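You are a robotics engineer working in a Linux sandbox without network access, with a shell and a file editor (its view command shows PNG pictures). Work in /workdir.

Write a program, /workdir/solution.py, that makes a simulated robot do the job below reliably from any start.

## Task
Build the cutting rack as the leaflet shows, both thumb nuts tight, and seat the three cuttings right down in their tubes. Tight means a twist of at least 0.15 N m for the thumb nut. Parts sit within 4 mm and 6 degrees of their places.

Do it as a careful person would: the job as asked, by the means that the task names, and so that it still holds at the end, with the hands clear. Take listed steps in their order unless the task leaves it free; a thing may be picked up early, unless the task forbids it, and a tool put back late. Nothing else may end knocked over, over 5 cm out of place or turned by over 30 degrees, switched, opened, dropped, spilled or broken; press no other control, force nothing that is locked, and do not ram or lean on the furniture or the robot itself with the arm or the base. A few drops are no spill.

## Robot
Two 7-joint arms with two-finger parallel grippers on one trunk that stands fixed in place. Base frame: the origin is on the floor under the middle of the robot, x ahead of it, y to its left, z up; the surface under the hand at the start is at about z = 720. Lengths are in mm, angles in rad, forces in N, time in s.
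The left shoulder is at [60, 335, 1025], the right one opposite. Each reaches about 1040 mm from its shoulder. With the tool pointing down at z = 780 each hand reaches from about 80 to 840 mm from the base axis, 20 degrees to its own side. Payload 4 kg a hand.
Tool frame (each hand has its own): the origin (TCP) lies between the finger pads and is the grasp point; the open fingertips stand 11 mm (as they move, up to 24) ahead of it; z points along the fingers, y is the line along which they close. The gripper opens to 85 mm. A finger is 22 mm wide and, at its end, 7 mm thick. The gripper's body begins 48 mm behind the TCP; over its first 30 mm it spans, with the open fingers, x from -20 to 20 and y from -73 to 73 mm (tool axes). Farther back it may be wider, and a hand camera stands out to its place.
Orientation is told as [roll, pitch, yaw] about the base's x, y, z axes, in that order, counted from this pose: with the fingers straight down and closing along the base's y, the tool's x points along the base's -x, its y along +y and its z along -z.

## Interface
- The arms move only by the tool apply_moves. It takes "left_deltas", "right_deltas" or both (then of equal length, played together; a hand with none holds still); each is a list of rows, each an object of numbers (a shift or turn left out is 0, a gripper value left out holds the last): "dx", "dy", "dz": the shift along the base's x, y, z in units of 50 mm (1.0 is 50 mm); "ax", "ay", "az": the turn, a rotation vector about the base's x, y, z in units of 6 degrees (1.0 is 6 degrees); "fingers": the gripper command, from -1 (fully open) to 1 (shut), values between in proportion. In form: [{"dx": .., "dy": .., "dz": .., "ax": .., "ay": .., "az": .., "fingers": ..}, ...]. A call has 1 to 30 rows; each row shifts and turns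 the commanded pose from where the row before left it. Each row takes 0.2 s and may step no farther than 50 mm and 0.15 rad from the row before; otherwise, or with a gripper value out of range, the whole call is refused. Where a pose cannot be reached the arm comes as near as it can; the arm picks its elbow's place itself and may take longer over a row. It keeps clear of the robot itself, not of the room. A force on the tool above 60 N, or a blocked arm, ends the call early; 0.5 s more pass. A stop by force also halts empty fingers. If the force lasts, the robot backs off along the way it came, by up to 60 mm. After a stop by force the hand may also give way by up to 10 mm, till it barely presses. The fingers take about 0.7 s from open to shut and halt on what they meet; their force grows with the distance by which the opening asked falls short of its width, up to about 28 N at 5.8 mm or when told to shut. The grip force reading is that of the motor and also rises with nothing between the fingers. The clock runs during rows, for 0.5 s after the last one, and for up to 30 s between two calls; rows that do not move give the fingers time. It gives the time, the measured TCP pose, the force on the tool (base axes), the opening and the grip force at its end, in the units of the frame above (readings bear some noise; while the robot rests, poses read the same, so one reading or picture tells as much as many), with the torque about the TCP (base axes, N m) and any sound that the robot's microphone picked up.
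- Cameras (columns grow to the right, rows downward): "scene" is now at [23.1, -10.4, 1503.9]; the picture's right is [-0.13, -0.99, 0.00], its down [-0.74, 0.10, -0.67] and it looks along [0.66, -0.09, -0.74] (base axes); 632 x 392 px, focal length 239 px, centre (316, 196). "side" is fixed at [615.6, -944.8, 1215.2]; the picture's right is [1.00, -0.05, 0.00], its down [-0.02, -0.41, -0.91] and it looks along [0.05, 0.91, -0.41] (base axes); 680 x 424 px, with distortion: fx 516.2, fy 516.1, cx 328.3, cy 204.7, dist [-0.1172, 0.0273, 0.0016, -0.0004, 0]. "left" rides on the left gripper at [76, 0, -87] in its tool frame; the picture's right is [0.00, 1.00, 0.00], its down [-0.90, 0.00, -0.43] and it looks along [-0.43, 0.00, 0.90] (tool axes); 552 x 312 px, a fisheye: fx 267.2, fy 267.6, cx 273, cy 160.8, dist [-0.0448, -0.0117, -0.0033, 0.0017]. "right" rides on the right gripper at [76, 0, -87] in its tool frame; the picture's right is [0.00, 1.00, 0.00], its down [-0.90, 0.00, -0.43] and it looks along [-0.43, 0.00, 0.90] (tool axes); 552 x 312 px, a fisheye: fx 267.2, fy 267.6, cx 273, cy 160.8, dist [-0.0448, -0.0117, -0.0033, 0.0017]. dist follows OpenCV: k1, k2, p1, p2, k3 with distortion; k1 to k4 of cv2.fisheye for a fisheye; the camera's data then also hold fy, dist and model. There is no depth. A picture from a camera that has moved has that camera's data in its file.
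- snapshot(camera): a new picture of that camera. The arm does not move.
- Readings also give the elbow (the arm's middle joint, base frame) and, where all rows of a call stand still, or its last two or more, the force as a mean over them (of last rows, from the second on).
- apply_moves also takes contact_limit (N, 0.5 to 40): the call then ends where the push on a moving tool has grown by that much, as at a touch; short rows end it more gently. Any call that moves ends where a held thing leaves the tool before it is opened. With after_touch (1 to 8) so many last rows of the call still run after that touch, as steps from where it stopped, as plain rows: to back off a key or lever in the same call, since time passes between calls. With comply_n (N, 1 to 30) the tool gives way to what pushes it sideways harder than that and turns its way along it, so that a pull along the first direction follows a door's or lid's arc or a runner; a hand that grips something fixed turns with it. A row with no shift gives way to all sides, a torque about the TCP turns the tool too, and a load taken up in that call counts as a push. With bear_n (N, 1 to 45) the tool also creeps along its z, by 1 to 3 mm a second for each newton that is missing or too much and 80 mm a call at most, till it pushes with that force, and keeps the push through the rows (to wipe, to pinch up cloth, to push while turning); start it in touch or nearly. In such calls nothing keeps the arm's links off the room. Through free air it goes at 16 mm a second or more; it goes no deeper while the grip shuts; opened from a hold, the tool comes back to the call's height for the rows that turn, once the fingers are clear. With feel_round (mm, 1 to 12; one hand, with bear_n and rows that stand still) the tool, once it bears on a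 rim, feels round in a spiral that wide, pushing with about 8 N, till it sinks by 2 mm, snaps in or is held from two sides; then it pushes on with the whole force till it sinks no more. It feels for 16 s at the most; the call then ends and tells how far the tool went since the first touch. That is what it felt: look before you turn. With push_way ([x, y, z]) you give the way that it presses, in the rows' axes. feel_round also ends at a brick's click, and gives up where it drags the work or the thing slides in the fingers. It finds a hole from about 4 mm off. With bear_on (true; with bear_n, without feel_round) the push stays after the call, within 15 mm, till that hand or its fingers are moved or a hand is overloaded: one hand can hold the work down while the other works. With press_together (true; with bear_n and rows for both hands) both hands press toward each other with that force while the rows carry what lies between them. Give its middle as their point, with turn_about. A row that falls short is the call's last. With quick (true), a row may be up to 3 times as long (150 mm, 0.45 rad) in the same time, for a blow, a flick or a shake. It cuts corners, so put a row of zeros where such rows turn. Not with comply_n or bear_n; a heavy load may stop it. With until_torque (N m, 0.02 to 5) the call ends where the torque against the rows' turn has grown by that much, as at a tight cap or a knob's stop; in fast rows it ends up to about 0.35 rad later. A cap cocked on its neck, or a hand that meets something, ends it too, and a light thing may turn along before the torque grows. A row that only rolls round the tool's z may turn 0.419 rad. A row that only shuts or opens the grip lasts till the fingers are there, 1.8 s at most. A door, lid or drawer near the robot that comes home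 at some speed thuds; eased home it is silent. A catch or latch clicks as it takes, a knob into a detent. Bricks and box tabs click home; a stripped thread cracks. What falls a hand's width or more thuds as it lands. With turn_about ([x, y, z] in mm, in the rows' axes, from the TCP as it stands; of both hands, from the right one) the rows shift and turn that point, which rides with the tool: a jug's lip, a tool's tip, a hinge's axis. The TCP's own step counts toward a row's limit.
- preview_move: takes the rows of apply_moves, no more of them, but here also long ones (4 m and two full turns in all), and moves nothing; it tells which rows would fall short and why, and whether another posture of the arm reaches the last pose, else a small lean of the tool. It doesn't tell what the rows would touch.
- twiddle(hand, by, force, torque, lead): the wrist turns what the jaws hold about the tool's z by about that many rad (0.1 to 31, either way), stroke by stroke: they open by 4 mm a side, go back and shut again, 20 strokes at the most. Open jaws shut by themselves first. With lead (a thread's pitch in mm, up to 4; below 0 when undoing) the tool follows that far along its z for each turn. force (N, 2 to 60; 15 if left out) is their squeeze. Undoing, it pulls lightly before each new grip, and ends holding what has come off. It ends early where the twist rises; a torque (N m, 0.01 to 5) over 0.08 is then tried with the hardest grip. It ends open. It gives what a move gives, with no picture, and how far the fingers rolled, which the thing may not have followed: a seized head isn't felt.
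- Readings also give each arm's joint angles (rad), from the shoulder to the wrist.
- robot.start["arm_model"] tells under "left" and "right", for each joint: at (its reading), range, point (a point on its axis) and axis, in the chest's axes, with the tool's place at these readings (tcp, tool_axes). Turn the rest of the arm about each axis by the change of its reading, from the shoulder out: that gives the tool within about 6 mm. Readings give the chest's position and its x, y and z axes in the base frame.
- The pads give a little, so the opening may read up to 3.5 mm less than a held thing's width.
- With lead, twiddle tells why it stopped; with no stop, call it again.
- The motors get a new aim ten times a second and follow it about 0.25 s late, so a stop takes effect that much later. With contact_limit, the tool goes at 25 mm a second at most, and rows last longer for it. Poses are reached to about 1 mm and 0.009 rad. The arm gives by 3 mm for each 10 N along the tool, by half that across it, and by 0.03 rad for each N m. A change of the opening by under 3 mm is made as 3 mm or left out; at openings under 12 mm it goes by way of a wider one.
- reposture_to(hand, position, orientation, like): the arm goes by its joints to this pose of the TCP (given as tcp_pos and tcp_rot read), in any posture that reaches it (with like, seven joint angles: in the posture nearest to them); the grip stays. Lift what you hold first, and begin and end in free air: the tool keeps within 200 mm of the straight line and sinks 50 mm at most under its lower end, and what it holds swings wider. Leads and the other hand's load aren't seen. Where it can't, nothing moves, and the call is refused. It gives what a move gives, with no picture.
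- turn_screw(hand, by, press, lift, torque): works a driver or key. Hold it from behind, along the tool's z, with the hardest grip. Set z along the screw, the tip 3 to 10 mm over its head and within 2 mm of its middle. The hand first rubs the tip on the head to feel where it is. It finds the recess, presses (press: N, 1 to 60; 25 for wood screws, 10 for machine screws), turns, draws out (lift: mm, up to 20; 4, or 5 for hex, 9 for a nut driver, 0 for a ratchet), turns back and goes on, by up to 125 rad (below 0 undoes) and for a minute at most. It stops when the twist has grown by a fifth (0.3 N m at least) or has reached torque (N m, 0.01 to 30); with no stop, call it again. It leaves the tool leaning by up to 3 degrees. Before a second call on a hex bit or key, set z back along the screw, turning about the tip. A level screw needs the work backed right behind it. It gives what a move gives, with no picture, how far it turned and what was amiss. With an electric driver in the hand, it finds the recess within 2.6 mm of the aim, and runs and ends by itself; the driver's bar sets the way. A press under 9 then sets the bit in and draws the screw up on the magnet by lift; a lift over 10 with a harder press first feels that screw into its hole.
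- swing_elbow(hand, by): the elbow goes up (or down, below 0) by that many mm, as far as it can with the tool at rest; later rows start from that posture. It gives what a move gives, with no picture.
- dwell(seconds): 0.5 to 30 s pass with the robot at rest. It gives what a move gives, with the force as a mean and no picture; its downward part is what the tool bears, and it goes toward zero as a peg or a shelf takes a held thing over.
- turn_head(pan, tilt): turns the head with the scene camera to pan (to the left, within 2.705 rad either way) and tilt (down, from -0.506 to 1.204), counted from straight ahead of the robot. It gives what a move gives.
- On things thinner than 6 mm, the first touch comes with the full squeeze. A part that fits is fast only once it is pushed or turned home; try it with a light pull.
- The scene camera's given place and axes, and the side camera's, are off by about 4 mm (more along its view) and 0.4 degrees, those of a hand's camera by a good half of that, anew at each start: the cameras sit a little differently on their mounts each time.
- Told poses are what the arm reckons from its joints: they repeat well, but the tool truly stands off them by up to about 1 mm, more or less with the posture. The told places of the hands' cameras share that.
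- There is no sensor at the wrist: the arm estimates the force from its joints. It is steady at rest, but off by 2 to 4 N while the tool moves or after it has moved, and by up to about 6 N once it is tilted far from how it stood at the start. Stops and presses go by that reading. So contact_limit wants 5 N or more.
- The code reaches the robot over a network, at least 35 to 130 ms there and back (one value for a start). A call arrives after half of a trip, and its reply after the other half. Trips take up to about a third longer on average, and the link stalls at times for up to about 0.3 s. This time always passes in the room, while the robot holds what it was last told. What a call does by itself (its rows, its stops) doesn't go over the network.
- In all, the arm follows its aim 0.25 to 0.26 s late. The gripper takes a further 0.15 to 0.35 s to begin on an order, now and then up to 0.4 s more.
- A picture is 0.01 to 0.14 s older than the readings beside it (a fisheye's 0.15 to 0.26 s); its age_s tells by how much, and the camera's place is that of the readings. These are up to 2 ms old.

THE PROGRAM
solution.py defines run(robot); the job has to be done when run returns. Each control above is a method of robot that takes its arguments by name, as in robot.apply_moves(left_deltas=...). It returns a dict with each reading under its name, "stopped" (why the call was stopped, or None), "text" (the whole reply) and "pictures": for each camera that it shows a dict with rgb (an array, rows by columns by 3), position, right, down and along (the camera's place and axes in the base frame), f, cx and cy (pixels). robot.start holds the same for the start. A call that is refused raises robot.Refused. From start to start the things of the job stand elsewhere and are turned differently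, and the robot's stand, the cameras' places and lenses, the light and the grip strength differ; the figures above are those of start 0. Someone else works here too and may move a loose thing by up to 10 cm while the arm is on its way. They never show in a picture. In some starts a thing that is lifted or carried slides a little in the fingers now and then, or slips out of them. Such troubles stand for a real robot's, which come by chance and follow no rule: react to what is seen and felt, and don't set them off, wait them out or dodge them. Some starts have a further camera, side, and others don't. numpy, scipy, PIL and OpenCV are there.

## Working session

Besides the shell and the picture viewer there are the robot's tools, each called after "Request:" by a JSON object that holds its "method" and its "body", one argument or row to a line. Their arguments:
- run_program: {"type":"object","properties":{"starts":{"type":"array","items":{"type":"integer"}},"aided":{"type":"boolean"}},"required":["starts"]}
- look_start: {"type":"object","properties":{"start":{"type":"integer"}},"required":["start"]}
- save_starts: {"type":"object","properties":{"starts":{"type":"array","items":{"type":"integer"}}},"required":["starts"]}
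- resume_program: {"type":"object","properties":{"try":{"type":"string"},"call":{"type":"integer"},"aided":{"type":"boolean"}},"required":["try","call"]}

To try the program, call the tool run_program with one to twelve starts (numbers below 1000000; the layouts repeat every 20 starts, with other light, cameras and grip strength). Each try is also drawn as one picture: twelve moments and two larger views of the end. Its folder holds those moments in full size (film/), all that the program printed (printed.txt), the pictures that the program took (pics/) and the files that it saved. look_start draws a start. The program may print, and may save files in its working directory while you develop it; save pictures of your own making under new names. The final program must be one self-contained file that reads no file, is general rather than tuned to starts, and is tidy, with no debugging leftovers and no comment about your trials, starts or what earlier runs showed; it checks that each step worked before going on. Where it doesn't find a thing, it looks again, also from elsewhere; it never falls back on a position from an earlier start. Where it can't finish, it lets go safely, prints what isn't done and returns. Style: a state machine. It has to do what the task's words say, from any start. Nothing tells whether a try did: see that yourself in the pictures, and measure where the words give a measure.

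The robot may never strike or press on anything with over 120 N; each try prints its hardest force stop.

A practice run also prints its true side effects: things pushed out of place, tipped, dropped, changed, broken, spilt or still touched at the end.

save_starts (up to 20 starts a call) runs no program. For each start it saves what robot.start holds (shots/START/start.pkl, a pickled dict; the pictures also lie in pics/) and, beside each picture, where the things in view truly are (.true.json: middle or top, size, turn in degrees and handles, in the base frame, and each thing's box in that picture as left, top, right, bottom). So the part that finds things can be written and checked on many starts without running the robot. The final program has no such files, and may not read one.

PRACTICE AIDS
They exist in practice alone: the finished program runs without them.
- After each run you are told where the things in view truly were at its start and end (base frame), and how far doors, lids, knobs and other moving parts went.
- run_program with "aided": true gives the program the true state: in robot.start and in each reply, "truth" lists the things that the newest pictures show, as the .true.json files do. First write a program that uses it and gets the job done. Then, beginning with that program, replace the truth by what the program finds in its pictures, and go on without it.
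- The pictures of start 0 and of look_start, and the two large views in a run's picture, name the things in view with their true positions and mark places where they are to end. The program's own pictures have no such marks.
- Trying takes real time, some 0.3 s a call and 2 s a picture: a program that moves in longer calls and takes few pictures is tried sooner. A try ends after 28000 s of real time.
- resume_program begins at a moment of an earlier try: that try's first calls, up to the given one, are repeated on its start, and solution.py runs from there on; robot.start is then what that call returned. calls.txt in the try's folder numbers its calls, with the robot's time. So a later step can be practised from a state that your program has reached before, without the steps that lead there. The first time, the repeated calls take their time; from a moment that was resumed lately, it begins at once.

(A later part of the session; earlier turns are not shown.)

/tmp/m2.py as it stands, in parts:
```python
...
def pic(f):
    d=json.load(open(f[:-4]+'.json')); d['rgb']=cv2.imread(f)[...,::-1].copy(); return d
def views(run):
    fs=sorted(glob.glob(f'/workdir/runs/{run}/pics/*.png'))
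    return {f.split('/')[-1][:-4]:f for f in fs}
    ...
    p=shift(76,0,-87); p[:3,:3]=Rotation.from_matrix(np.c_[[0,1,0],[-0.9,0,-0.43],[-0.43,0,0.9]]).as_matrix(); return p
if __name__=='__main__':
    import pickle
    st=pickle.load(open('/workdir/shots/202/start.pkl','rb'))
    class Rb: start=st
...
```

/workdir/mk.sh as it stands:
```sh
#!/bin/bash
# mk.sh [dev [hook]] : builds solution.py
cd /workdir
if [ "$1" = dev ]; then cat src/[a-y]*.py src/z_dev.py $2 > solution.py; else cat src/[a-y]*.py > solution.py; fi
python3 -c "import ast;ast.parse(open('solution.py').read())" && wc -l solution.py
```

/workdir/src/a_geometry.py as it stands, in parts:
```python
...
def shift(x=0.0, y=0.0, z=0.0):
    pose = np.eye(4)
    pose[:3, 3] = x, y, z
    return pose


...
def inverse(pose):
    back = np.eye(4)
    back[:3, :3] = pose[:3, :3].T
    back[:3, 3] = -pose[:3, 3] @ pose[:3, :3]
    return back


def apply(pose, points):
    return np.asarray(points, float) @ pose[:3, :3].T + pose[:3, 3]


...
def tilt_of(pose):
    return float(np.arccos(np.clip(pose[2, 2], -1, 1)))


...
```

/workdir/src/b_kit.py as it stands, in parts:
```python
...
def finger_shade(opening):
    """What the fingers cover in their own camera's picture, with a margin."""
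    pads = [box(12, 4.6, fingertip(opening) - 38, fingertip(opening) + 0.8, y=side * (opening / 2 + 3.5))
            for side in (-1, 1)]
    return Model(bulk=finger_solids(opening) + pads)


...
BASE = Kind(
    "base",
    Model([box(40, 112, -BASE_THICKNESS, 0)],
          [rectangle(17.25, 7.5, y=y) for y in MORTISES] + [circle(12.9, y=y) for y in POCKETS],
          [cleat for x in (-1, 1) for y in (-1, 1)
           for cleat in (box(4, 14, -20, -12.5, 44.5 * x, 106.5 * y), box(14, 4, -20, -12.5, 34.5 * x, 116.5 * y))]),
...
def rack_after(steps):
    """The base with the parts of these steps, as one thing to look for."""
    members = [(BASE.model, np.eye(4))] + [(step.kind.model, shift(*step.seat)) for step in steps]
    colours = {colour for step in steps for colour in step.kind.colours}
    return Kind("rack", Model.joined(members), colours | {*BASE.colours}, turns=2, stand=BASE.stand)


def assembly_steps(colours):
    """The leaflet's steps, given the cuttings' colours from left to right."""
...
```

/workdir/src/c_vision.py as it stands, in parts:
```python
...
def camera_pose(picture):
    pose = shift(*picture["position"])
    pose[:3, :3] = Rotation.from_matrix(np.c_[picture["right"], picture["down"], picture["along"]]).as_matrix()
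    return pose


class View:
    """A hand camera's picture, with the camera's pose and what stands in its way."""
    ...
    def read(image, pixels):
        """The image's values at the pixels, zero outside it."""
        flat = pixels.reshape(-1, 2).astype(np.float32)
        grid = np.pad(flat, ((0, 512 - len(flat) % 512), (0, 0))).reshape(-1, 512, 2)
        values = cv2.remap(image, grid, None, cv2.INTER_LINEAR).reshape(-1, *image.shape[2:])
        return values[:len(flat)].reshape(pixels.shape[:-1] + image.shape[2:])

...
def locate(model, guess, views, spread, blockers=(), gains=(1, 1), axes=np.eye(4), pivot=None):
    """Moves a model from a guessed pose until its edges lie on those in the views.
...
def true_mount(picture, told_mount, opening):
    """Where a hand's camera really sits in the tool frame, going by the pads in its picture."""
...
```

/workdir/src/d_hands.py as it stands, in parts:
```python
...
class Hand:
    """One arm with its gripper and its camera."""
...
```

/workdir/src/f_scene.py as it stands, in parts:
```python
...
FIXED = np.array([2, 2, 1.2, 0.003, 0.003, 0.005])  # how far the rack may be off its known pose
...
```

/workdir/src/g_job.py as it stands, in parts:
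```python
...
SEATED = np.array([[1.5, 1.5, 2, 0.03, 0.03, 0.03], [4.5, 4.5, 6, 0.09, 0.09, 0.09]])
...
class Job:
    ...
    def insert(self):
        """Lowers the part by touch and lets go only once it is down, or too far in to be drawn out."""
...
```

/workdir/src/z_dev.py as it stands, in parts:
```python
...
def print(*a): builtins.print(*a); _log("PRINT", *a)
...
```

```bash
cd /workdir; python3 - <<'E'
import glob,re,collections
rows=[]
for f in sorted(glob.glob('runs/04[348]*/log.txt')):
    L=open(f).read().split('\n'); step=''
    for i,l in enumerate(L):
        if ' INSERT ' in l: step=l.split('INSERT')[1].strip()
        if 'feel_round' in l:
            t=float(l.split()[0]); t0=float(L[i-1].split()[0])
            nxt=[x for x in L[i+1:i+22] if 'fit' not in x and 'look' not in x]
            k=next((n for n,x in enumerate(nxt) if 'VERIFY' in x or 'PRINT' in x),len(nxt))
            miss=[re.sub(r' +',' ',x.split('MISS')[1].split(']')[0]) for x in nxt[:k] if 'MISS' in x]
            went=l.split('touch:')[1][:22] if 'touch:' in l else ''
            rows.append((step.split()[-1],f[5:8]+f[14:17],round(t-t0,1),went,miss, sum('contact_limit' in x for x in nxt[:k])))
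c=collections.Counter((r[0],r[2]>15,bool(r[4])) for r in rows); print(c)
for r in rows:
    if r[0]!='nut' or r[2]>15 or r[4]: print(r)
E
```

```text
Counter({('nut', True, True): 54, ('upright', False, False): 6, ('cutting', False, False): 5, ('tube', True, True): 5, ('upright', True, True): 4, ('cutting', True, True): 4, ('tube', False, False): 2, ('cutting', True, False): 2, ('upright', True, False): 1, ('tube', True, False): 1})
('upright', '043120', 18.0, ' [-3.2, -1.3, -0.7]', [' [-5.7 2.1 -7.2'], 0)
('nut', '043120', 16.8, ' [-0.2, 0.2, -3.4]', [' [-2.3 0.7 -6.4'], 0)
('nut', '043120', 16.8, ' [0.5, 0.0, -1.2]', [' [ 1.2 1.9 -6.8'], 0)
('nut', '043121', 16.9, ' [-0.2, -1.2, -1.9]', [' [-1.3 -2.7 -5.1'], 0)
('nut', '043121', 16.8, ' [0.8, 0.5, -5.5]', [' [-2.2 -1.2 -6.3'], 0)
('nut', '043122', 17.3, ' [1.7, -0.9, -0.6]', [' [ 1.9 1.3 -7.3'], 0)
('nut', '043122', 16.8, ' [-0.4, 5.2, -4.2]', [' [ 1.4 2.8 -7.2'], 0)
('upright', '043124', 17.3, ' [0.0, 0.4, 0.2]', [' [-0.2 -0.6 5.1'], 0)
('upright', '043124', 12.7, ' [-6.7, 1.3, -9.1]', [], 0)
('upright', '043124', 17.3, ' [-0.9, 0.4, -2.2]', [' [-2.6 1.6 -7.3'], 0)
('nut', '043125', 16.7, ' [0.7, -0.6, -1.2]', [' [ 0.9 -2.8 -5.6'], 0)
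('nut', '043125', 16.8, ' [-0.7, -0.5, -0.4]', [' [-4.3 -0.6 -6.9'], 0)
('cutting', '043125', 6.6, ' [0.6, 2.0, -8.3]', [], 0)
('upright', '043126', 17.2, ' [0.9, 0.0, 0.2]', [], 0)
('nut', '043127', 16.8, ' [1.9, -1.3, -0.8]', [' [ 0. 1.4 -7.9'], 0)
('nut', '043127', 16.8, ' [0.6, -0.2, -1.4]', [' [ 0.2 -2.8 -5.8'], 0)
('nut', '043127', 16.8, ' [1.1, -0.3, -1.3]', [' [ 1. 1.9 -6.8'], 0)
('nut', '044131', 16.7, ' [-1.2, -0.9, -0.7]', [' [-3.4 -0. -7. '], 0)
('nut', '044131', 17.1, ' [-0.9, 0.1, -0.4]', [' [-4.4 -0.9 -6.6'], 0)
('cutting', '044131', 17.6, ' [-1.6, -1.6, -1.1]', [' [-1.5 -0. -6.2'], 0)
('nut', '044132', 16.8, ' [-0.8, -0.9, -1.1]', [' [-2.8 -0.9 -5.5'], 0)
('nut', '044132', 17.2, ' [1.2, -0.3, -0.6]', [' [ 1.4 1.8 -7.4'], 0)
('tube', '044132', 21.3, ' [1.5, 1.8, 0.0]', [' [-0.2 0.5 -6.4'], 0)
('cutting', '044132', 2.7, ' [-0.7, 0.0, -8.9]', [], 0)
('nut', '044133', 16.8, ' [0.5, -0.1, -1.6]', [' [ 0.3 -1.8 -5.7'], 0)
('nut', '044133', 16.8, ' [1.0, 0.0, -1.1]', [' [-0.2 0.3 -7.5'], 0)
('upright', '044134', 3.4, ' [-0.5, -0.5, -12.1]', [], 0)
('nut', '044134', 17.0, ' [0.3, -1.2, -1.6]', [' [ 0.7 -3.6 -5.5'], 0)
('nut', '044134', 17.3, ' [-1.2, 0.3, -0.6]', [' [-3.8 -0.5 -6.6'], 0)
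('upright', '044135', 16.8, ' [-2.0, 1.0, -1.4]', [' [-1.6 4.4 -7.2'], 0)
('nut', '044135', 16.8, ' [0.0, -1.1, -0.8]', [' [-2.7 -0.7 -5.9'], 0)
('nut', '044135', 17.1, ' [-1.4, 0.2, -0.5]', [' [-5.1 0.5 -7.4'], 0)
('upright', '044136', 5.7, ' [-3.7, -1.9, -13.7]', [], 0)
('nut', '044137', 16.8, ' [-0.3, -1.3, -1.9]', [' [-2.1 -2.7 -5.8'], 0)
('nut', '044137', 16.9, ' [-0.3, 0.6, -1.3]', [' [-1.1 1.3 -6.4'], 0)
('tube', '044137', 17.2, ' [-2.3, 1.6, -67.8]', [], 0)
('nut', '044138', 16.7, ' [-3.0, 0.5, -4.2]', [' [-1.6 -2.1 -6. '], 0)
('nut', '044138', 16.9, ' [-1.5, -0.4, -0.5]', [' [-3.6 0.3 -7. '], 0)
('upright', '044139', 9.1, ' [-3.3, -1.9, 0.6]', [], 0)
('nut', '044139', 16.9, ' [-1.3, -1.1, -0.5]', [' [-3.7 -0.3 -7.5'], 0)
('nut', '044139', 16.8, ' [-1.2, 0.3, -0.4]', [' [-4.3 0. -6.7'], 0)
('tube', '044139', 21.2, ' [1.4, 1.6, -0.1]', [' [ 0.1 -0.1 -6.4'], 0)
('nut', '044140', 16.8, ' [-1.5, -1.2, -1.3]', [' [-2.5 0.2 -6.8'], 0)
('nut', '044140', 16.7, ' [-1.8, -0.1, -0.6]', [' [-3.4 -0.1 -6.8'], 0)
('tube', '044140', 8.9, ' [-2.1, 2.5, -66.6]', [], 0)
('tube', '044140', 21.2, ' [2.0, 1.8, -1.1]', [' [-0.8 -1.4 -6.3'], 0)
('cutting', '044140', 17.2, ' [-2.2, 0.7, -0.2]', [' [-1. 0.4 -6. '], 0)
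('nut', '048152', 16.7, ' [0.4, -3.0, -7.1]', [' [-0.7 -1.6 -5.7'], 0)
('nut', '048152', 16.9, ' [-0.1, 1.1, -3.4]', [' [-0.6 0.5 -7.2'], 0)
('nut', '048153', 16.7, ' [-1.6, -0.9, -0.8]', [' [-2.8 0.2 -6.2'], 0)
('nut', '048153', 16.9, ' [-1.6, 0.8, -0.5]', [' [-2.3 0.8 -7.2'], 0)
('nut', '048154', 16.8, ' [-1.6, -1.2, -1.4]', [' [-3.7 -1.1 -7. '], 0)
('nut', '048154', 17.2, ' [0.1, -0.9, -0.8]', [' [-2.8 -0.8 -5.6'], 0)
('nut', '048155', 16.8, ' [-0.1, 1.2, -3.7]', [' [-0.1 0.3 -6.3'], 0)
('nut', '048155', 17.2, ' [0.1, -0.7, -1.0]', [' [-3. -1.1 -6.6'], 0)
('nut', '048156', 16.9, ' [-0.2, 1.0, -4.3]', [' [-1.7 2.1 -6.4'], 0)
('nut', '048156', 17.0, ' [1.2, -1.1, -1.3]', [' [-0.7 -1.6 -6.5'], 0)
('cutting', '048156', 7.3, ' [3.6, 1.0, -9.5]', [], 0)
('cutting', '048156', 20.6, ' [-0.6, 1.8, -0.2]', [' [-1.2 0.2 -5.9'], 0)
('nut', '048157', 16.7, ' [1.1, 1.0, -2.3]', [' [-0.1 -0.4 -6.2'], 0)
('nut', '048157', 16.7, ' [1.0, -0.1, -1.8]', [' [ 0.5 2. -6.8'], 0)
('upright', '048158', 5.6, ' [-3.4, -1.6, -14.0]', [], 0)
('upright', '048158', 5.1, ' [-2.2, -0.7, -13.6]', [], 0)
('nut', '048158', 16.8, ' [0.0, -0.8, -3.4]', [' [-2.5 -0.8 -5.8'], 0)
('nut', '048158', 17.0, ' [-0.7, 0.2, -1.9]', [' [-3.2 -0.4 -6.9'], 0)
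('cutting', '048158', 5.4, ' [-2.4, 0.7, -9.8]', [], 0)
('cutting', '048158', 17.2, ' [0.0, 0.0, -11.8]', [], 0)
('nut', '048159', 16.7, ' [1.1, 0.7, -1.5]', [' [ 0.5 0.9 -5.8'], 0)
('nut', '048159', 16.7, ' [0.8, -0.9, -0.6]', [' [-0.2 -0.3 -6.2'], 0)
('cutting', '048159', 5.7, ' [-0.7, -1.1, -10.2]', [], 0)
('nut', '048160', 17.1, ' [0.2, 1.2, -1.6]', [' [ 0.9 0.6 -6.5'], 0)
('nut', '048160', 16.8, ' [1.1, -0.8, -0.8]', [' [-0.4 -0. -6.6'], 0)
('tube', '048160', 21.1, ' [2.0, 1.8, -1.2]', [' [-1.2 -0.2 -6.3'], 0)
('cutting', '048160', 16.8, ' [-0.4, -2.5, -0.2]', [], 1)
('nut', '048161', 16.7, ' [-0.3, -0.5, -2.9]', [' [-2.3 -1. -6.3'], 0)
('nut', '048161', 16.7, ' [-2.7, 0.3, -5.5]', [' [ 0.7 0.5 -7.6'], 0)
('tube', '048161', 11.5, ' [-0.8, -3.8, -62.2]', [], 0)
('cutting', '048161', 16.7, ' [-0.5, 1.3, -0.5]', [' [-2. 0.3 -7.5'], 0)
('nut', '048162', 17.0, ' [-1.0, -0.5, -1.3]', [' [-3.1 0.2 -7.4'], 0)
('nut', '048162', 17.0, ' [0.6, 1.1, -1.6]', [' [ 0.9 0.6 -6.9'], 0)
('tube', '048162', 21.2, ' [1.5, 1.7, -0.6]', [' [-0.7 -0.5 -6.2'], 0)
('nut', '048163', 16.8, ' [0.0, -1.8, -1.5]', [' [-1.1 -2.5 -5.6'], 0)
('nut', '048163', 16.8, ' [1.1, -0.9, -0.6]', [' [-0.4 1.4 -7.5'], 0)
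('nut', '048163', 16.9, ' [-0.4, -0.2, -1.8]', [' [-2.4 -1.2 -6.5'], 0)
```

```bash
cd /workdir; ./mk.sh && python3 /tmp/lint.py && diff old/solution_046.py solution.py; grep -n "open(\|pickle\|truth\|import " solution.py; cp solution.py old/solution_049.py
```

```text
1963 solution.py
unused ['_', '__init__']
undefined set()
1964 lines; >120: 0
1523,1524c1523
<         if self.held is not None:
<             self.part.pose, self.held = hand.pose @ self.held, None
---
>         self.part.pose, self.held = hand.pose @ self.held, None
1719c1718
<         """Drags a part that can't be taken hold of toward the open."""
---
>         """Drags a part that can't be taken hold of toward the open, unless it stands in its holder."""
1721,1722c1720,1722
<         part.dragged = way_into_open(part.kind, part.pose, spot, part.dragged, self.scene.obstacles(part))
<         self.press_on(part, 7, part.dragged)
---
>         if not (part.kind.holder and sits_at(part.kind, part.home, part.pose)):
>             part.dragged = way_into_open(part.kind, part.pose, spot, part.dragged, self.scene.obstacles(part))
>             self.press_on(part, 7, part.dragged)
1744a1745
>         opening, slack = hand.opening, min(4, part.kind.slack + self.setbacks[self.step] / 3)
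1746d1746
<         slack = min(4, part.kind.slack + self.setbacks[self.step] / 3)
1748c1748
<             width = hand.opening
---
>             width, part.pose = hand.opening, plan.start
1750c1750,1751
<             self.let_go(plan.grasp.width)
---
>             hand.set_fingers(opening)
>             self.back_off()
8:from collections import Counter, namedtuple
9:from functools import lru_cache
10:from itertools import product
12:import cv2
13:import numpy as np
14:from scipy import ndimage
15:from scipy.spatial import ConvexHull
16:from scipy.spatial.transform import Rotation
1208:def way_into_open(kind, pose, spot, last_way, obstacles):
1721:            part.dragged = way_into_open(part.kind, part.pose, spot, part.dragged, self.scene.obstacles(part))
1758:            way = way_into_open(part.kind, part.pose, self.scene.free_spots(part)[0], np.zeros(3), obstacles)
```

Request:
{"method": "run_program", "body": {
  "starts": [212,213,214,215,216,217,218,219,220,221,222,223],
  "aided": false
}}

```text
start 212: the program ran to its end; ended at 1373 s after 506 calls; force stops 0; side effects: none; picture: runs/049_start212/film.png
truly, at the start (base frame, mm): rack upright middle [703.0, 235.0, 777.0], turned -90.0 degrees; rack upright middle [703.0, 160.0, 777.0], turned -90.0 degrees; tube rail middle [848.0, -75.0, 749.0], turned -90.0 degrees; rooting tube middle [698.0, -290.0, 778.0], turned -90.0 degrees; rooting tube middle [698.0, -359.0, 778.0], turned -90.0 degrees; rooting tube middle [698.0, -428.0, 778.0], turned -90.0 degrees; ivy cutting middle [612.0, -363.0, 779.0], turned -90.0 degrees; nerve plant cutting middle [613.0, -432.0, 775.0], turned -90.0 degrees; peperomia cutting middle [615.0, -296.0, 780.0], turned -90.0 degrees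; thumb nut middle [608.0, 235.0, 739.0], turned -90.0 degrees; thumb nut middle [608.0, 160.0, 739.0], turned -90.0 degrees; cutting rack base middle [718.0, -75.0, 742.0], turned -90.0 degrees; cutting rack board middle [728.0, -75.0, 749.0], turned -90.0 degrees
truly, at the end (base frame, mm): rack upright middle [719.0, 15.0, 783.0], turned -91.0 degrees; rack upright middle [717.0, -165.0, 783.0], turned -92.0 degrees; tube rail middle [718.0, -75.0, 815.0], turned -90.0 degrees; rooting tube middle [719.0, -29.0, 793.0], turned -75.0 degrees; rooting tube middle [718.0, -76.0, 793.0], turned -60.0 degrees; rooting tube middle [718.0, -121.0, 793.0], turned -60.0 degrees; ivy cutting middle [718.0, -27.0, 839.0], turned -91.0 degrees; nerve plant cutting middle [717.0, -74.0, 835.0], turned -89.0 degrees; peperomia cutting middle [720.0, -121.0, 840.0], turned -66.0 degrees; thumb nut middle [719.0, 15.0, 827.0], turned -136.0 degrees; thumb nut middle [717.0, -165.0, 827.0], turned -62.0 degrees
left upright: the part slipped out of the fingers
rail: the part slipped out of the fingers
rail: there is no room to take hold of the part
right thumb nut: the part slipped out of the fingers
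right thumb nut: stands up to 0.41 N m
left thumb nut: stands up to 0.39 N m
The rack is built, both nuts are tight and the cuttings are seated.

start 213: the program ran to its end; ended at 997 s after 353 calls; force stops 0; side effects: none; picture: runs/049_start213/film.png
truly, at the start (base frame, mm): rack upright middle [703.0, 235.0, 777.0], turned -90.0 degrees; rack upright middle [703.0, 160.0, 777.0], turned -90.0 degrees; tube rail middle [848.0, -75.0, 749.0], turned -90.0 degrees; rooting tube middle [698.0, -290.0, 778.0], turned -90.0 degrees; rooting tube middle [698.0, -359.0, 778.0], turned -90.0 degrees; rooting tube middle [698.0, -428.0, 778.0], turned -90.0 degrees; ivy cutting middle [612.0, -363.0, 779.0], turned -90.0 degrees; nerve plant cutting middle [613.0, -432.0, 775.0], turned -90.0 degrees; peperomia cutting middle [615.0, -296.0, 780.0], turned -90.0 degrees; thumb nut middle [608.0, 235.0, 739.0], turned -90.0 degrees; thumb nut middle [608.0, 160.0, 739.0], turned -90.0 degrees; cutting rack base middle [718.0, -75.0, 742.0], turned -90.0 degrees; cutting rack board middle [728.0, -75.0, 749.0], turned -90.0 degrees
truly, at the end (base frame, mm): rack upright middle [720.0, 15.0, 785.0], turned -91.0 degrees; rack upright middle [720.0, -164.0, 785.0], turned -91.0 degrees; tube rail middle [721.0, -74.0, 816.0], turned -90.0 degrees; rooting tube middle [720.0, -28.0, 793.0], turned -75.0 degrees; rooting tube middle [720.0, -74.0, 793.0], turned -65.0 degrees; rooting tube middle [720.0, -121.0, 793.0], turned -45.0 degrees; ivy cutting middle [719.0, -27.0, 839.0], turned -90.0 degrees; nerve plant cutting middle [721.0, -74.0, 835.0], turned -90.0 degrees; peperomia cutting middle [723.0, -120.0, 840.0], turned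 -72.0 degrees; thumb nut middle [721.0, 15.0, 828.0], turned -120.0 degrees; thumb nut middle [722.0, -164.0, 829.0], turned -124.0 degrees
right thumb nut: stands up to 0.30 N m
left thumb nut: stands up to 0.36 N m
The rack is built, both nuts are tight and the cuttings are seated.

start 214: the program ran to its end; ended at 1034 s after 374 calls; force stops 0; side effects: none; picture: runs/049_start214/film.png
truly, at the start (base frame, mm): rack upright middle [703.0, 235.0, 777.0], turned -90.0 degrees; rack upright middle [703.0, 160.0, 777.0], turned -90.0 degrees; tube rail middle [848.0, -75.0, 749.0], turned -90.0 degrees; rooting tube middle [698.0, -290.0, 778.0], turned -90.0 degrees; rooting tube middle [698.0, -359.0, 778.0], turned -90.0 degrees; rooting tube middle [698.0, -428.0, 778.0], turned -90.0 degrees; ivy cutting middle [612.0, -363.0, 779.0], turned -90.0 degrees; nerve plant cutting middle [613.0, -432.0, 775.0], turned -90.0 degrees; peperomia cutting middle [615.0, -296.0, 780.0], turned -90.0 degrees; thumb nut middle [608.0, 235.0, 739.0], turned -90.0 degrees; thumb nut middle [608.0, 160.0, 739.0], turned -90.0 degrees; cutting rack base middle [718.0, -75.0, 742.0], turned -90.0 degrees; cutting rack board middle [728.0, -75.0, 749.0], turned -90.0 degrees
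truly, at the end (base frame, mm): rack upright middle [718.0, 15.0, 783.0], turned -91.0 degrees; rack upright middle [719.0, -164.0, 783.0], turned -91.0 degrees; tube rail middle [718.0, -75.0, 815.0], turned -90.0 degrees; rooting tube middle [718.0, -29.0, 793.0], turned -75.0 degrees; rooting tube middle [719.0, -75.0, 793.0], turned -60.0 degrees; rooting tube middle [719.0, -121.0, 793.0], turned -57.0 degrees; ivy cutting middle [718.0, -27.0, 839.0], turned -91.0 degrees; nerve plant cutting middle [719.0, -74.0, 835.0], turned -90.0 degrees; peperomia cutting middle [722.0, -120.0, 840.0], turned -74.0 degrees; thumb nut middle [718.0, 15.0, 827.0], turned -132.0 degrees; thumb nut middle [719.0, -164.0, 827.0], turned -118.0 degrees
right thumb nut: stands up to 0.24 N m
left thumb nut: stands up to 0.28 N m
left tube: the part does not sit in its place
The rack is built, both nuts are tight and the cuttings are seated.

start 215: the program ran to its end; ended at 947 s after 329 calls; force stops 0; side effects: none; picture: runs/049_start215/film.png
truly, at the start (base frame, mm): rack upright middle [703.0, 235.0, 777.0], turned -90.0 degrees; rack upright middle [703.0, 160.0, 777.0], turned -90.0 degrees; tube rail middle [848.0, -75.0, 749.0], turned -90.0 degrees; rooting tube middle [698.0, -290.0, 778.0], turned -90.0 degrees; rooting tube middle [698.0, -359.0, 778.0], turned -90.0 degrees; rooting tube middle [698.0, -428.0, 778.0], turned -90.0 degrees; ivy cutting middle [612.0, -363.0, 779.0], turned -90.0 degrees; nerve plant cutting middle [613.0, -432.0, 775.0], turned -90.0 degrees; peperomia cutting middle [615.0, -296.0, 780.0], turned -90.0 degrees; thumb nut middle [608.0, 235.0, 739.0], turned -90.0 degrees; thumb nut middle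 [608.0, 160.0, 739.0], turned -90.0 degrees; cutting rack base middle [718.0, -75.0, 742.0], turned -90.0 degrees; cutting rack board middle [728.0, -75.0, 749.0], turned -90.0 degrees
truly, at the end (base frame, mm): rack upright middle [718.0, 15.0, 783.0], turned -91.0 degrees; rack upright middle [718.0, -164.0, 783.0], turned -91.0 degrees; tube rail middle [718.0, -74.0, 815.0], turned -89.0 degrees; rooting tube middle [718.0, -28.0, 793.0], turned -74.0 degrees; rooting tube middle [718.0, -75.0, 793.0], turned -60.0 degrees; rooting tube middle [718.0, -120.0, 793.0], turned -60.0 degrees; ivy cutting middle [717.0, -27.0, 839.0], turned -92.0 degrees; nerve plant cutting middle [717.0, -74.0, 835.0], turned -91.0 degrees; peperomia cutting middle [720.0, -120.0, 840.0], turned -65.0 degrees; thumb nut middle [718.0, 15.0, 827.0], turned -131.0 degrees; thumb nut middle [718.0, -164.0, 827.0], turned -119.0 degrees
right thumb nut: stands up to 0.40 N m
left thumb nut: stands up to 0.26 N m
The rack is built, both nuts are tight and the cuttings are seated.

start 216: the program ran to its end; ended at 1011 s after 364 calls; force stops 0; side effects: none; picture: runs/049_start216/film.png
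truly, at the start (base frame, mm): rack upright middle [703.0, 235.0, 777.0], turned -90.0 degrees; rack upright middle [703.0, 160.0, 777.0], turned -90.0 degrees; tube rail middle [848.0, -75.0, 749.0], turned -90.0 degrees; rooting tube middle [698.0, -290.0, 778.0], turned -90.0 degrees; rooting tube middle [698.0, -359.0, 778.0], turned -90.0 degrees; rooting tube middle [698.0, -428.0, 778.0], turned -90.0 degrees; ivy cutting middle [612.0, -363.0, 779.0], turned -90.0 degrees; nerve plant cutting middle [613.0, -432.0, 775.0], turned -90.0 degrees; peperomia cutting middle [615.0, -296.0, 780.0], turned -90.0 degrees; thumb nut middle [608.0, 235.0, 739.0], turned -90.0 degrees; thumb nut middle [608.0, 160.0, 739.0], turned -90.0 degrees; cutting rack base middle [718.0, -75.0, 742.0], turned -90.0 degrees; cutting rack board middle [728.0, -75.0, 749.0], turned -90.0 degrees
truly, at the end (base frame, mm): rack upright middle [718.0, 15.0, 783.0], turned -90.0 degrees; rack upright middle [718.0, -164.0, 783.0], turned -91.0 degrees; tube rail middle [718.0, -75.0, 815.0], turned -90.0 degrees; rooting tube middle [717.0, -28.0, 793.0], turned -75.0 degrees; rooting tube middle [719.0, -75.0, 793.0], turned -60.0 degrees; rooting tube middle [719.0, -120.0, 793.0], turned -61.0 degrees; ivy cutting middle [717.0, -27.0, 839.0], turned -92.0 degrees; nerve plant cutting middle [718.0, -74.0, 835.0], turned -90.0 degrees; peperomia cutting middle [721.0, -120.0, 840.0], turned -71.0 degrees; thumb nut middle [718.0, 15.0, 827.0], turned -126.0 degrees; thumb nut middle [718.0, -164.0, 827.0], turned -128.0 degrees
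right thumb nut: stands up to 0.52 N m
left thumb nut: the part is not where it was seen
left thumb nut: stands up to 0.50 N m
The rack is built, both nuts are tight and the cuttings are seated.

start 217: the program ran to its end; ended at 996 s after 364 calls; force stops 0; side effects: none; picture: runs/049_start217/film.png
truly, at the start (base frame, mm): rack upright middle [703.0, 235.0, 777.0], turned -90.0 degrees; rack upright middle [703.0, 160.0, 777.0], turned -90.0 degrees; tube rail middle [848.0, -75.0, 749.0], turned -90.0 degrees; rooting tube middle [698.0, -290.0, 778.0], turned -90.0 degrees; rooting tube middle [698.0, -359.0, 778.0], turned -90.0 degrees; rooting tube middle [698.0, -428.0, 778.0], turned -90.0 degrees; ivy cutting middle [612.0, -363.0, 779.0], turned -90.0 degrees; nerve plant cutting middle [613.0, -432.0, 775.0], turned -90.0 degrees; peperomia cutting middle [615.0, -296.0, 780.0], turned -90.0 degrees; thumb nut middle [608.0, 235.0, 739.0], turned -90.0 degrees; thumb nut middle [608.0, 160.0, 739.0], turned -90.0 degrees
truly, at the end (base frame, mm): rack upright middle [719.0, 15.0, 783.0], turned -92.0 degrees; rack upright middle [718.0, -165.0, 783.0], turned -91.0 degrees; tube rail middle [718.0, -76.0, 815.0], turned -90.0 degrees; rooting tube middle [718.0, -30.0, 793.0], turned -75.0 degrees; rooting tube middle [718.0, -75.0, 793.0], turned -59.0 degrees; rooting tube middle [719.0, -122.0, 793.0], turned -59.0 degrees; ivy cutting middle [717.0, -27.0, 839.0], turned -89.0 degrees; nerve plant cutting middle [717.0, -74.0, 835.0], turned -90.0 degrees; peperomia cutting middle [721.0, -121.0, 840.0], turned -65.0 degrees; thumb nut middle [719.0, 15.0, 827.0], turned -131.0 degrees; thumb nut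 middle [718.0, -165.0, 827.0], turned -133.0 degrees
right thumb nut: stands up to 0.24 N m
left thumb nut: stands up to 0.30 N m
yellow cutting: the fingers shut at 25.5 mm
The rack is built, both nuts are tight and the cuttings are seated.

start 218: the program ran to its end; ended at 1382 s after 492 calls; force stops 0; side effects: none; picture: runs/049_start218/film.png
truly, at the start (base frame, mm): rack upright middle [703.0, 235.0, 777.0], turned -90.0 degrees; rack upright middle [703.0, 160.0, 777.0], turned -90.0 degrees; tube rail middle [848.0, -75.0, 749.0], turned -90.0 degrees; rooting tube middle [698.0, -290.0, 778.0], turned -90.0 degrees; rooting tube middle [698.0, -359.0, 778.0], turned -90.0 degrees; rooting tube middle [698.0, -428.0, 778.0], turned -90.0 degrees; ivy cutting middle [612.0, -362.0, 779.0], turned -90.0 degrees; nerve plant cutting middle [613.0, -432.0, 775.0], turned -90.0 degrees; peperomia cutting middle [615.0, -295.0, 780.0], turned -90.0 degrees; thumb nut middle [608.0, 235.0, 739.0], turned -90.0 degrees; thumb nut middle [608.0, 160.0, 739.0], turned -90.0 degrees; plant guide card middle [525.0, -881.0, 829.0], turned -158.0 degrees; clip jar lid middle [475.0, -965.0, 879.0], turned to 220.0 degrees (shut 0.0, open 220.0); plastic beaker middle [379.0, -944.0, 801.0], turned -180.0 degrees; plant guide card middle [107.0, -883.0, 829.0], turned -174.0 degrees; marble pebble middle [320.0, -953.0, 768.0], turned 7.0 degrees
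truly, at the end (base frame, mm): rack upright middle [718.0, 15.0, 783.0], turned -91.0 degrees; rack upright middle [718.0, -164.0, 783.0], turned -91.0 degrees; tube rail middle [718.0, -75.0, 815.0], turned -90.0 degrees; rooting tube middle [719.0, -29.0, 793.0], turned -75.0 degrees; rooting tube middle [718.0, -75.0, 793.0], turned -61.0 degrees; rooting tube middle [719.0, -120.0, 793.0], turned -59.0 degrees; ivy cutting middle [717.0, -26.0, 839.0], turned -89.0 degrees; nerve plant cutting middle [718.0, -73.0, 835.0], turned -89.0 degrees; peperomia cutting middle [721.0, -119.0, 840.0], turned -72.0 degrees; thumb nut middle [718.0, 15.0, 827.0], turned -133.0 degrees; thumb nut middle [718.0, -164.0, 827.0], turned -119.0 degrees
truly, parts that move: clip jar lid turns from 0 (shut) to 220 (open) degrees: 220 at the start, 220 to 220 on the way, 220 at the end
rail: the part slipped out of the fingers
rail: there is no room to take hold of the part
rail: the part slipped out of the fingers
right thumb nut: stands up to 0.30 N m
left thumb nut: stands up to 0.30 N m
The rack is built, both nuts are tight and the cuttings are seated.

start 219: the program ran to its end; ended at 946 s after 344 calls; force stops 0; side effects: none; picture: runs/049_start219/film.png
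truly, at the start (base frame, mm): rack upright middle [703.0, 235.0, 777.0], turned -90.0 degrees; rack upright middle [703.0, 160.0, 777.0], turned -90.0 degrees; tube rail middle [848.0, -75.0, 749.0], turned -90.0 degrees; rooting tube middle [698.0, -290.0, 778.0], turned -90.0 degrees; rooting tube middle [698.0, -359.0, 778.0], turned -90.0 degrees; rooting tube middle [698.0, -428.0, 778.0], turned -90.0 degrees; ivy cutting middle [612.0, -363.0, 779.0], turned -90.0 degrees; nerve plant cutting middle [613.0, -432.0, 775.0], turned -90.0 degrees; peperomia cutting middle [615.0, -296.0, 780.0], turned -90.0 degrees; thumb nut middle [608.0, 235.0, 739.0], turned -90.0 degrees; thumb nut middle [608.0, 160.0, 739.0], turned -90.0 degrees; cutting rack base middle [718.0, -75.0, 742.0], turned -90.0 degrees; cutting rack board middle [728.0, -75.0, 749.0], turned -90.0 degrees
truly, at the end (base frame, mm): rack upright middle [718.0, 15.0, 783.0], turned -91.0 degrees; rack upright middle [718.0, -164.0, 783.0], turned -91.0 degrees; tube rail middle [718.0, -75.0, 815.0], turned -90.0 degrees; rooting tube middle [718.0, -29.0, 793.0], turned -75.0 degrees; rooting tube middle [719.0, -75.0, 793.0], turned -59.0 degrees; rooting tube middle [719.0, -120.0, 793.0], turned -60.0 degrees; ivy cutting middle [717.0, -28.0, 839.0], turned -93.0 degrees; nerve plant cutting middle [718.0, -75.0, 835.0], turned -90.0 degrees; peperomia cutting middle [720.0, -120.0, 840.0], turned -64.0 degrees; thumb nut middle [718.0, 15.0, 827.0], turned -131.0 degrees; thumb nut middle [718.0, -164.0, 827.0], turned -149.0 degrees
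right thumb nut: stands up to 0.28 N m
left thumb nut: stands up to 0.39 N m
The rack is built, both nuts are tight and the cuttings are seated.

start 220: the program ran to its end; ended at 1043 s after 363 calls; force stops 0; side effects: none; picture: runs/049_start220/film.png
truly, at the start (base frame, mm): rack upright middle [703.0, 235.0, 777.0], turned -90.0 degrees; rack upright middle [703.0, 160.0, 777.0], turned -90.0 degrees; tube rail middle [848.0, -75.0, 749.0], turned -90.0 degrees; rooting tube middle [698.0, -290.0, 778.0], turned -90.0 degrees; rooting tube middle [698.0, -359.0, 778.0], turned -90.0 degrees; rooting tube middle [698.0, -428.0, 778.0], turned -90.0 degrees; ivy cutting middle [612.0, -362.0, 779.0], turned -90.0 degrees; nerve plant cutting middle [613.0, -432.0, 775.0], turned -90.0 degrees; peperomia cutting middle [615.0, -295.0, 780.0], turned -90.0 degrees; thumb nut middle [608.0, 235.0, 739.0], turned -90.0 degrees; thumb nut middle [608.0, 160.0, 739.0], turned -90.0 degrees; cutting rack base middle [718.0, -75.0, 742.0], turned -90.0 degrees; cutting rack board middle [728.0, -75.0, 749.0], turned -90.0 degrees
truly, at the end (base frame, mm): rack upright middle [718.0, 15.0, 783.0], turned -90.0 degrees; rack upright middle [719.0, -163.0, 783.0], turned -91.0 degrees; tube rail middle [719.0, -74.0, 815.0], turned -89.0 degrees; rooting tube middle [718.0, -28.0, 793.0], turned -76.0 degrees; rooting tube middle [719.0, -74.0, 793.0], turned -60.0 degrees; rooting tube middle [719.0, -120.0, 793.0], turned -60.0 degrees; ivy cutting middle [717.0, -26.0, 839.0], turned -91.0 degrees; nerve plant cutting middle [719.0, -74.0, 835.0], turned -88.0 degrees; peperomia cutting middle [722.0, -120.0, 840.0], turned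 -67.0 degrees; thumb nut middle [718.0, 15.0, 827.0], turned -140.0 degrees; thumb nut middle [719.0, -163.0, 827.0], turned -142.0 degrees
right thumb nut: stands up to 0.46 N m
left thumb nut: the part slipped out of the fingers
left thumb nut: stands up to 0.35 N m
The rack is built, both nuts are tight and the cuttings are seated.

start 221: the program ran to its end; ended at 1177 s after 418 calls; force stops 0; side effects: none; picture: runs/049_start221/film.png
truly, at the start (base frame, mm): rack upright middle [703.0, 235.0, 777.0], turned -90.0 degrees; rack upright middle [703.0, 160.0, 777.0], turned -90.0 degrees; tube rail middle [848.0, -75.0, 749.0], turned -90.0 degrees; rooting tube middle [698.0, -290.0, 778.0], turned -90.0 degrees; rooting tube middle [698.0, -359.0, 778.0], turned -90.0 degrees; rooting tube middle [698.0, -428.0, 778.0], turned -90.0 degrees; ivy cutting middle [612.0, -362.0, 779.0], turned -90.0 degrees; nerve plant cutting middle [613.0, -432.0, 775.0], turned -90.0 degrees; peperomia cutting middle [615.0, -295.0, 780.0], turned -90.0 degrees; thumb nut middle [608.0, 235.0, 739.0], turned -90.0 degrees; thumb nut middle [608.0, 160.0, 739.0], turned -90.0 degrees; cutting rack base middle [718.0, -75.0, 742.0], turned -90.0 degrees; cutting rack board middle [728.0, -75.0, 749.0], turned -90.0 degrees
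truly, at the end (base frame, mm): rack upright middle [719.0, 16.0, 783.0], turned -91.0 degrees; rack upright middle [719.0, -164.0, 783.0], turned -91.0 degrees; tube rail middle [719.0, -75.0, 815.0], turned -89.0 degrees; rooting tube middle [719.0, -28.0, 793.0], turned -78.0 degrees; rooting tube middle [720.0, -74.0, 793.0], turned -60.0 degrees; rooting tube middle [720.0, -120.0, 793.0], turned -90.0 degrees; ivy cutting middle [719.0, -27.0, 839.0], turned -91.0 degrees; nerve plant cutting middle [720.0, -74.0, 835.0], turned -90.0 degrees; peperomia cutting middle [722.0, -120.0, 840.0], turned -65.0 degrees; thumb nut middle [719.0, 16.0, 827.0], turned -61.0 degrees; thumb nut middle [719.0, -164.0, 827.0], turned -130.0 degrees
right thumb nut: stands up to 0.31 N m
left thumb nut: the fingers shut at 0.0 mm
left thumb nut: stands up to 0.30 N m
The rack is built, both nuts are tight and the cuttings are seated.

start 222: the program ran to its end; ended at 1004 s after 346 calls; force stops 0; side effects: none; picture: runs/049_start222/film.png
truly, at the start (base frame, mm): rack upright middle [703.0, 235.0, 777.0], turned -90.0 degrees; rack upright middle [703.0, 160.0, 777.0], turned -90.0 degrees; tube rail middle [848.0, -75.0, 749.0], turned -90.0 degrees; rooting tube middle [698.0, -290.0, 778.0], turned -90.0 degrees; rooting tube middle [698.0, -359.0, 778.0], turned -90.0 degrees; rooting tube middle [698.0, -428.0, 778.0], turned -90.0 degrees; ivy cutting middle [612.0, -362.0, 779.0], turned -90.0 degrees; nerve plant cutting middle [613.0, -432.0, 775.0], turned -90.0 degrees; peperomia cutting middle [615.0, -295.0, 780.0], turned -90.0 degrees; thumb nut middle [608.0, 235.0, 739.0], turned -90.0 degrees; thumb nut middle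 [608.0, 160.0, 739.0], turned -90.0 degrees; cutting rack base middle [718.0, -75.0, 742.0], turned -90.0 degrees; cutting rack board middle [728.0, -75.0, 749.0], turned -90.0 degrees
truly, at the end (base frame, mm): rack upright middle [717.0, 15.0, 783.0], turned -90.0 degrees; rack upright middle [718.0, -163.0, 783.0], turned -91.0 degrees; tube rail middle [717.0, -74.0, 815.0], turned -89.0 degrees; rooting tube middle [717.0, -27.0, 793.0], turned -75.0 degrees; rooting tube middle [717.0, -74.0, 793.0], turned -60.0 degrees; rooting tube middle [718.0, -120.0, 793.0], turned -60.0 degrees; ivy cutting middle [717.0, -26.0, 839.0], turned -108.0 degrees; nerve plant cutting middle [717.0, -74.0, 835.0], turned -89.0 degrees; peperomia cutting middle [720.0, -119.0, 840.0], turned -65.0 degrees; thumb nut middle [717.0, 15.0, 827.0], turned -136.0 degrees; thumb nut middle [718.0, -163.0, 827.0], turned -128.0 degrees
right thumb nut: stands up to 0.36 N m
left thumb nut: stands up to 0.42 N m
green cutting: the fingers shut at 25.5 mm
The rack is built, both nuts are tight and the cuttings are seated.

start 223: the program ran to its end; ended at 1097 s after 387 calls; force stops 0; side effects: none; picture: runs/049_start223/film.png
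truly, at the start (base frame, mm): rack upright middle [703.0, 235.0, 777.0], turned -90.0 degrees; rack upright middle [703.0, 160.0, 777.0], turned -90.0 degrees; tube rail middle [848.0, -75.0, 749.0], turned -90.0 degrees; rooting tube middle [698.0, -290.0, 778.0], turned -90.0 degrees; rooting tube middle [698.0, -359.0, 778.0], turned -90.0 degrees; rooting tube middle [698.0, -428.0, 778.0], turned -90.0 degrees; ivy cutting middle [612.0, -363.0, 779.0], turned -90.0 degrees; nerve plant cutting middle [613.0, -432.0, 775.0], turned -90.0 degrees; peperomia cutting middle [615.0, -296.0, 780.0], turned -90.0 degrees; thumb nut middle [608.0, 235.0, 739.0], turned -90.0 degrees; thumb nut middle [608.0, 160.0, 739.0], turned -90.0 degrees; cutting rack base middle [718.0, -75.0, 742.0], turned -90.0 degrees; cutting rack board middle [728.0, -75.0, 749.0], turned -90.0 degrees
truly, at the end (base frame, mm): rack upright middle [719.0, 14.0, 783.0], turned -92.0 degrees; rack upright middle [718.0, -166.0, 783.0], turned -91.0 degrees; tube rail middle [718.0, -76.0, 815.0], turned -90.0 degrees; rooting tube middle [718.0, -29.0, 793.0], turned -79.0 degrees; rooting tube middle [718.0, -75.0, 793.0], turned -60.0 degrees; rooting tube middle [718.0, -122.0, 793.0], turned -57.0 degrees; ivy cutting middle [717.0, -27.0, 839.0], turned -91.0 degrees; nerve plant cutting middle [718.0, -74.0, 835.0], turned -90.0 degrees; peperomia cutting middle [719.0, -121.0, 840.0], turned -59.0 degrees; thumb nut middle [719.0, 14.0, 827.0], turned -118.0 degrees; thumb nut middle [718.0, -166.0, 827.0], turned -132.0 degrees
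right thumb nut: stands up to 0.28 N m
left thumb nut: stands up to 0.24 N m
The rack is built, both nuts are tight and the cuttings are seated.
```

```bash
cd /workdir; cat > /tmp/m3.py <<'E'
import sys; sys.path.insert(0,'/tmp'); sys.path.insert(0,'/workdir')
from m2 import *
import pickle
st=pickle.load(open('/workdir/shots/202/start.pkl','rb'))
class Rb: start=st
T={n:Hand(Rb,n).told_mount for n in ('left','right')}
def load(run):
    V=views(run); M={}
    for n in T:
        M[n]=max((true_mount(pic(V[k]),T[n],85.2) for k in [k for k in V if n in k][:2]),key=lambda f:f[1])[0]
    def view(k,op=85):
        n=k.split('_')[1]; d=pic(V[k]); tool=camera_pose(d)@inverse(T[n])
        return View(d,tool@M[n],[(finger_shade(op),tool)])
    return [k for k in V if 'left' in k or 'right' in k],view
steps=assembly_steps(['green','pink','yellow'])
def inspect(vs,upto=11):
    b0=shift(718,-75,752); S=steps[:upto]
    parts=[(s.kind.model,b0@shift(*s.seat)) for s in S]
    fx=[(BASE.holder,b0@shift(z=-20)),(BASE.model,b0)]
    base,s=locate(rack_after(steps[:3]).model,b0,vs,FIXED,parts[3:],pivot=b0[:3,3])
    bo,s2=locate(BASE.model,base,vs,FIXED,parts,pivot=b0[:3,3])
    out=f'rack {base[:3,3].round(1)} base-only {bo[:3,3].round(1)} {s2:.2f}'
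    for i,stp in enumerate(S[:5]):
        seat=bo@shift(*stp.seat)
        fits=[locate(stp.kind.model,seat,vs,sp,fx+parts[:i]+parts[i+1:],stp.kind.gains) for sp in np.minimum(SEATED,stp.kind.leeway)]
        p,s=max(zip(fits,(0.08,0)),key=lambda f:f[0][1]+f[1])[0]
        out+=f' |{stp.kind.name[:2]} {(apply(p,stp.kind.model.centre)-apply(seat,stp.kind.model.centre)).round(1)} t{tilt_of(p):.3f}'
    return out
if __name__=='__main__':
    np.set_printoptions(suppress=True)
    for run in sys.argv[1:]:
        ks,view=load(run)
        print(run[-3:],inspect([view(k) for k in ks[-2:]]).replace('  ',' ').replace('  ',' '),flush=True)
E
python3 /tmp/m3.py 049_start2{12,13,14,15,16,17,18,19,20,21,22,23}; python3 - <<'E'
import glob,cv2,numpy as np
a=sorted(glob.glob('/workdir/runs/049_start213/pics/*.png'))[-2:]; b=sorted(glob.glob('/workdir/runs/049_start215/pics/*.png'))[-2:]
im=[cv2.resize(cv2.imread(f)[100:290,100:450],None,fx=2,fy=2,interpolation=cv2.INTER_CUBIC) for f in a+b]
cv2.imwrite('/tmp/v.png',np.vstack([np.hstack(im[:2]),np.hstack(im[2:])]))
E
```

```text
212 rack [718.5 -74.3 752.7] base-only [718.3 -74.4 753.3] 0.87 |up [-0.1 0.5 0.1] t0.004 |up [ 0.2 0.1 -0.4] t0.002 |ra [-0.5 -0.3 -0.1] t0.001 |th [-0.6 0.4 -0.1] t0.005 |th [-0.2 -0.6 -0.2] t0.006
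213 rack [719.7 -75. 754.7] base-only [719.3 -74.8 753.8] 0.81 |up [0.6 0.6 0.8] t0.023 |up [ 0.6 -0.4 0.2] t0.028 |ra [ 1.4 -0.2 0.4] t0.020 |th [0.8 0.8 0.7] t0.020 |th [ 0.8 -0.8 0.5] t0.028
214 rack [720. -73.6 752.5] base-only [719.7 -73.7 753.2] 0.88 |up [0.1 0.9 0.5] t0.010 |up [-0.6 -0.2 0.4] t0.005 |ra [ 0.1 -0.2 -0.5] t0.008 |th [-0.1 0.7 -0. ] t0.002 |th [-0.7 -0.7 0.2] t0.005
215 rack [719.4 -73.8 753.1] base-only [719.2 -74. 753.6] 0.89 |up [ 0.5 0.3 -0.4] t0.005 |up [ 0.2 -0. 0.4] t0.004 |ra [ 0.2 0. -0.3] t0.014 |th [ 0.2 0.2 -0.4] t0.006 |th [-0. -0.5 -0.1] t0.001
216 rack [718.6 -74.7 753.3] base-only [718.4 -74.4 753.7] 0.88 |up [-0.2 0.9 1. ] t0.000 |up [-0.4 -0.6 0.1] t0.009 |ra [-0.3 -0.4 0. ] t0.001 |th [-0.9 1.1 0.2] t0.008 |th [-0.7 -1.1 0. ] t0.008
217 rack [720. -74. 753.6] base-only [719.8 -74.2 754.1] 0.85 |up [0.4 0.4 0.3] t0.004 |up [-0.2 0.2 0.2] t0.002 |ra [ 0.2 -0.4 -0.5] t0.008 |th [-0.2 0.3 -0.2] t0.003 |th [-0.4 -0.3 -0.2] t0.005
218 rack [720.3 -73.4 753.5] base-only [719.9 -73.5 754.7] 0.87 |up [ 0.9 0.6 -0.7] t0.015 |up [-0.2 -0.1 -0.2] t0.005 |ra [-0.1 -0.4 -0.6] t0.009 |th [-0.1 0.8 -0.7] t0.010 |th [-0.7 -0.7 -0.2] t0.004
219 rack [717.5 -72.9 751.6] base-only [717.1 -73.1 752.4] 0.82 |up [ 0.8 0.5 -0.7] t0.008 |up [ 0.1 -0.1 -1.3] t0.006 |ra [ 0.2 0.1 -0.5] t0.004 |th [ 0.3 0.8 -0.5] t0.004 |th [-0.3 -0.8 -0.6] t0.008
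220 rack [719.6 -73.3 753.8] base-only [719.1 -73.4 754.8] 0.85 |up [ 0.5 0.7 -0.1] t0.010 |up [ 0.2 -0.3 -0.8] t0.006 |ra [-0.4 -0.2 -0.1] t0.002 |th [-0.5 0.9 -0.5] t0.005 |th [-0.5 -1. -0.4] t0.004
221 rack [720. -74.2 753.6] base-only [719.9 -74.2 753.9] 0.89 |up [ 0.4 0.2 -0.2] t0.004 |up [0.1 0.2 0.4] t0.007 |ra [ 0.2 -0.6 -0.3] t0.011 |th [-0. 0.2 -0.2] t0.003 |th [-0.1 -0.2 -0.1] t0.004
222 rack [718.7 -73. 752.9] base-only [718.3 -73. 753.6] 0.89 |up [0.4 0.8 0.1] t0.006 |up [-0.6 -0.6 -0.3] t0.004 |ra [ 0.1 -0.1 -0.3] t0.013 |th [-0. 0.9 0. ] t0.001 |th [-0.7 -0.8 0.1] t0.004
223 rack [719.4 -75.4 753.3] base-only [719.2 -75.3 753.9] 0.87 |up [ 0.7 -0.2 -0.5] t0.005 |up [ 0.7 0.3 -0.2] t0.006 |ra [ 0.2 -0.4 -0.6] t0.004 |th [ 0.1 -0.1 -0.5] t0.003 |th [ 0.3 -0.1 -0.7] t0.003
```

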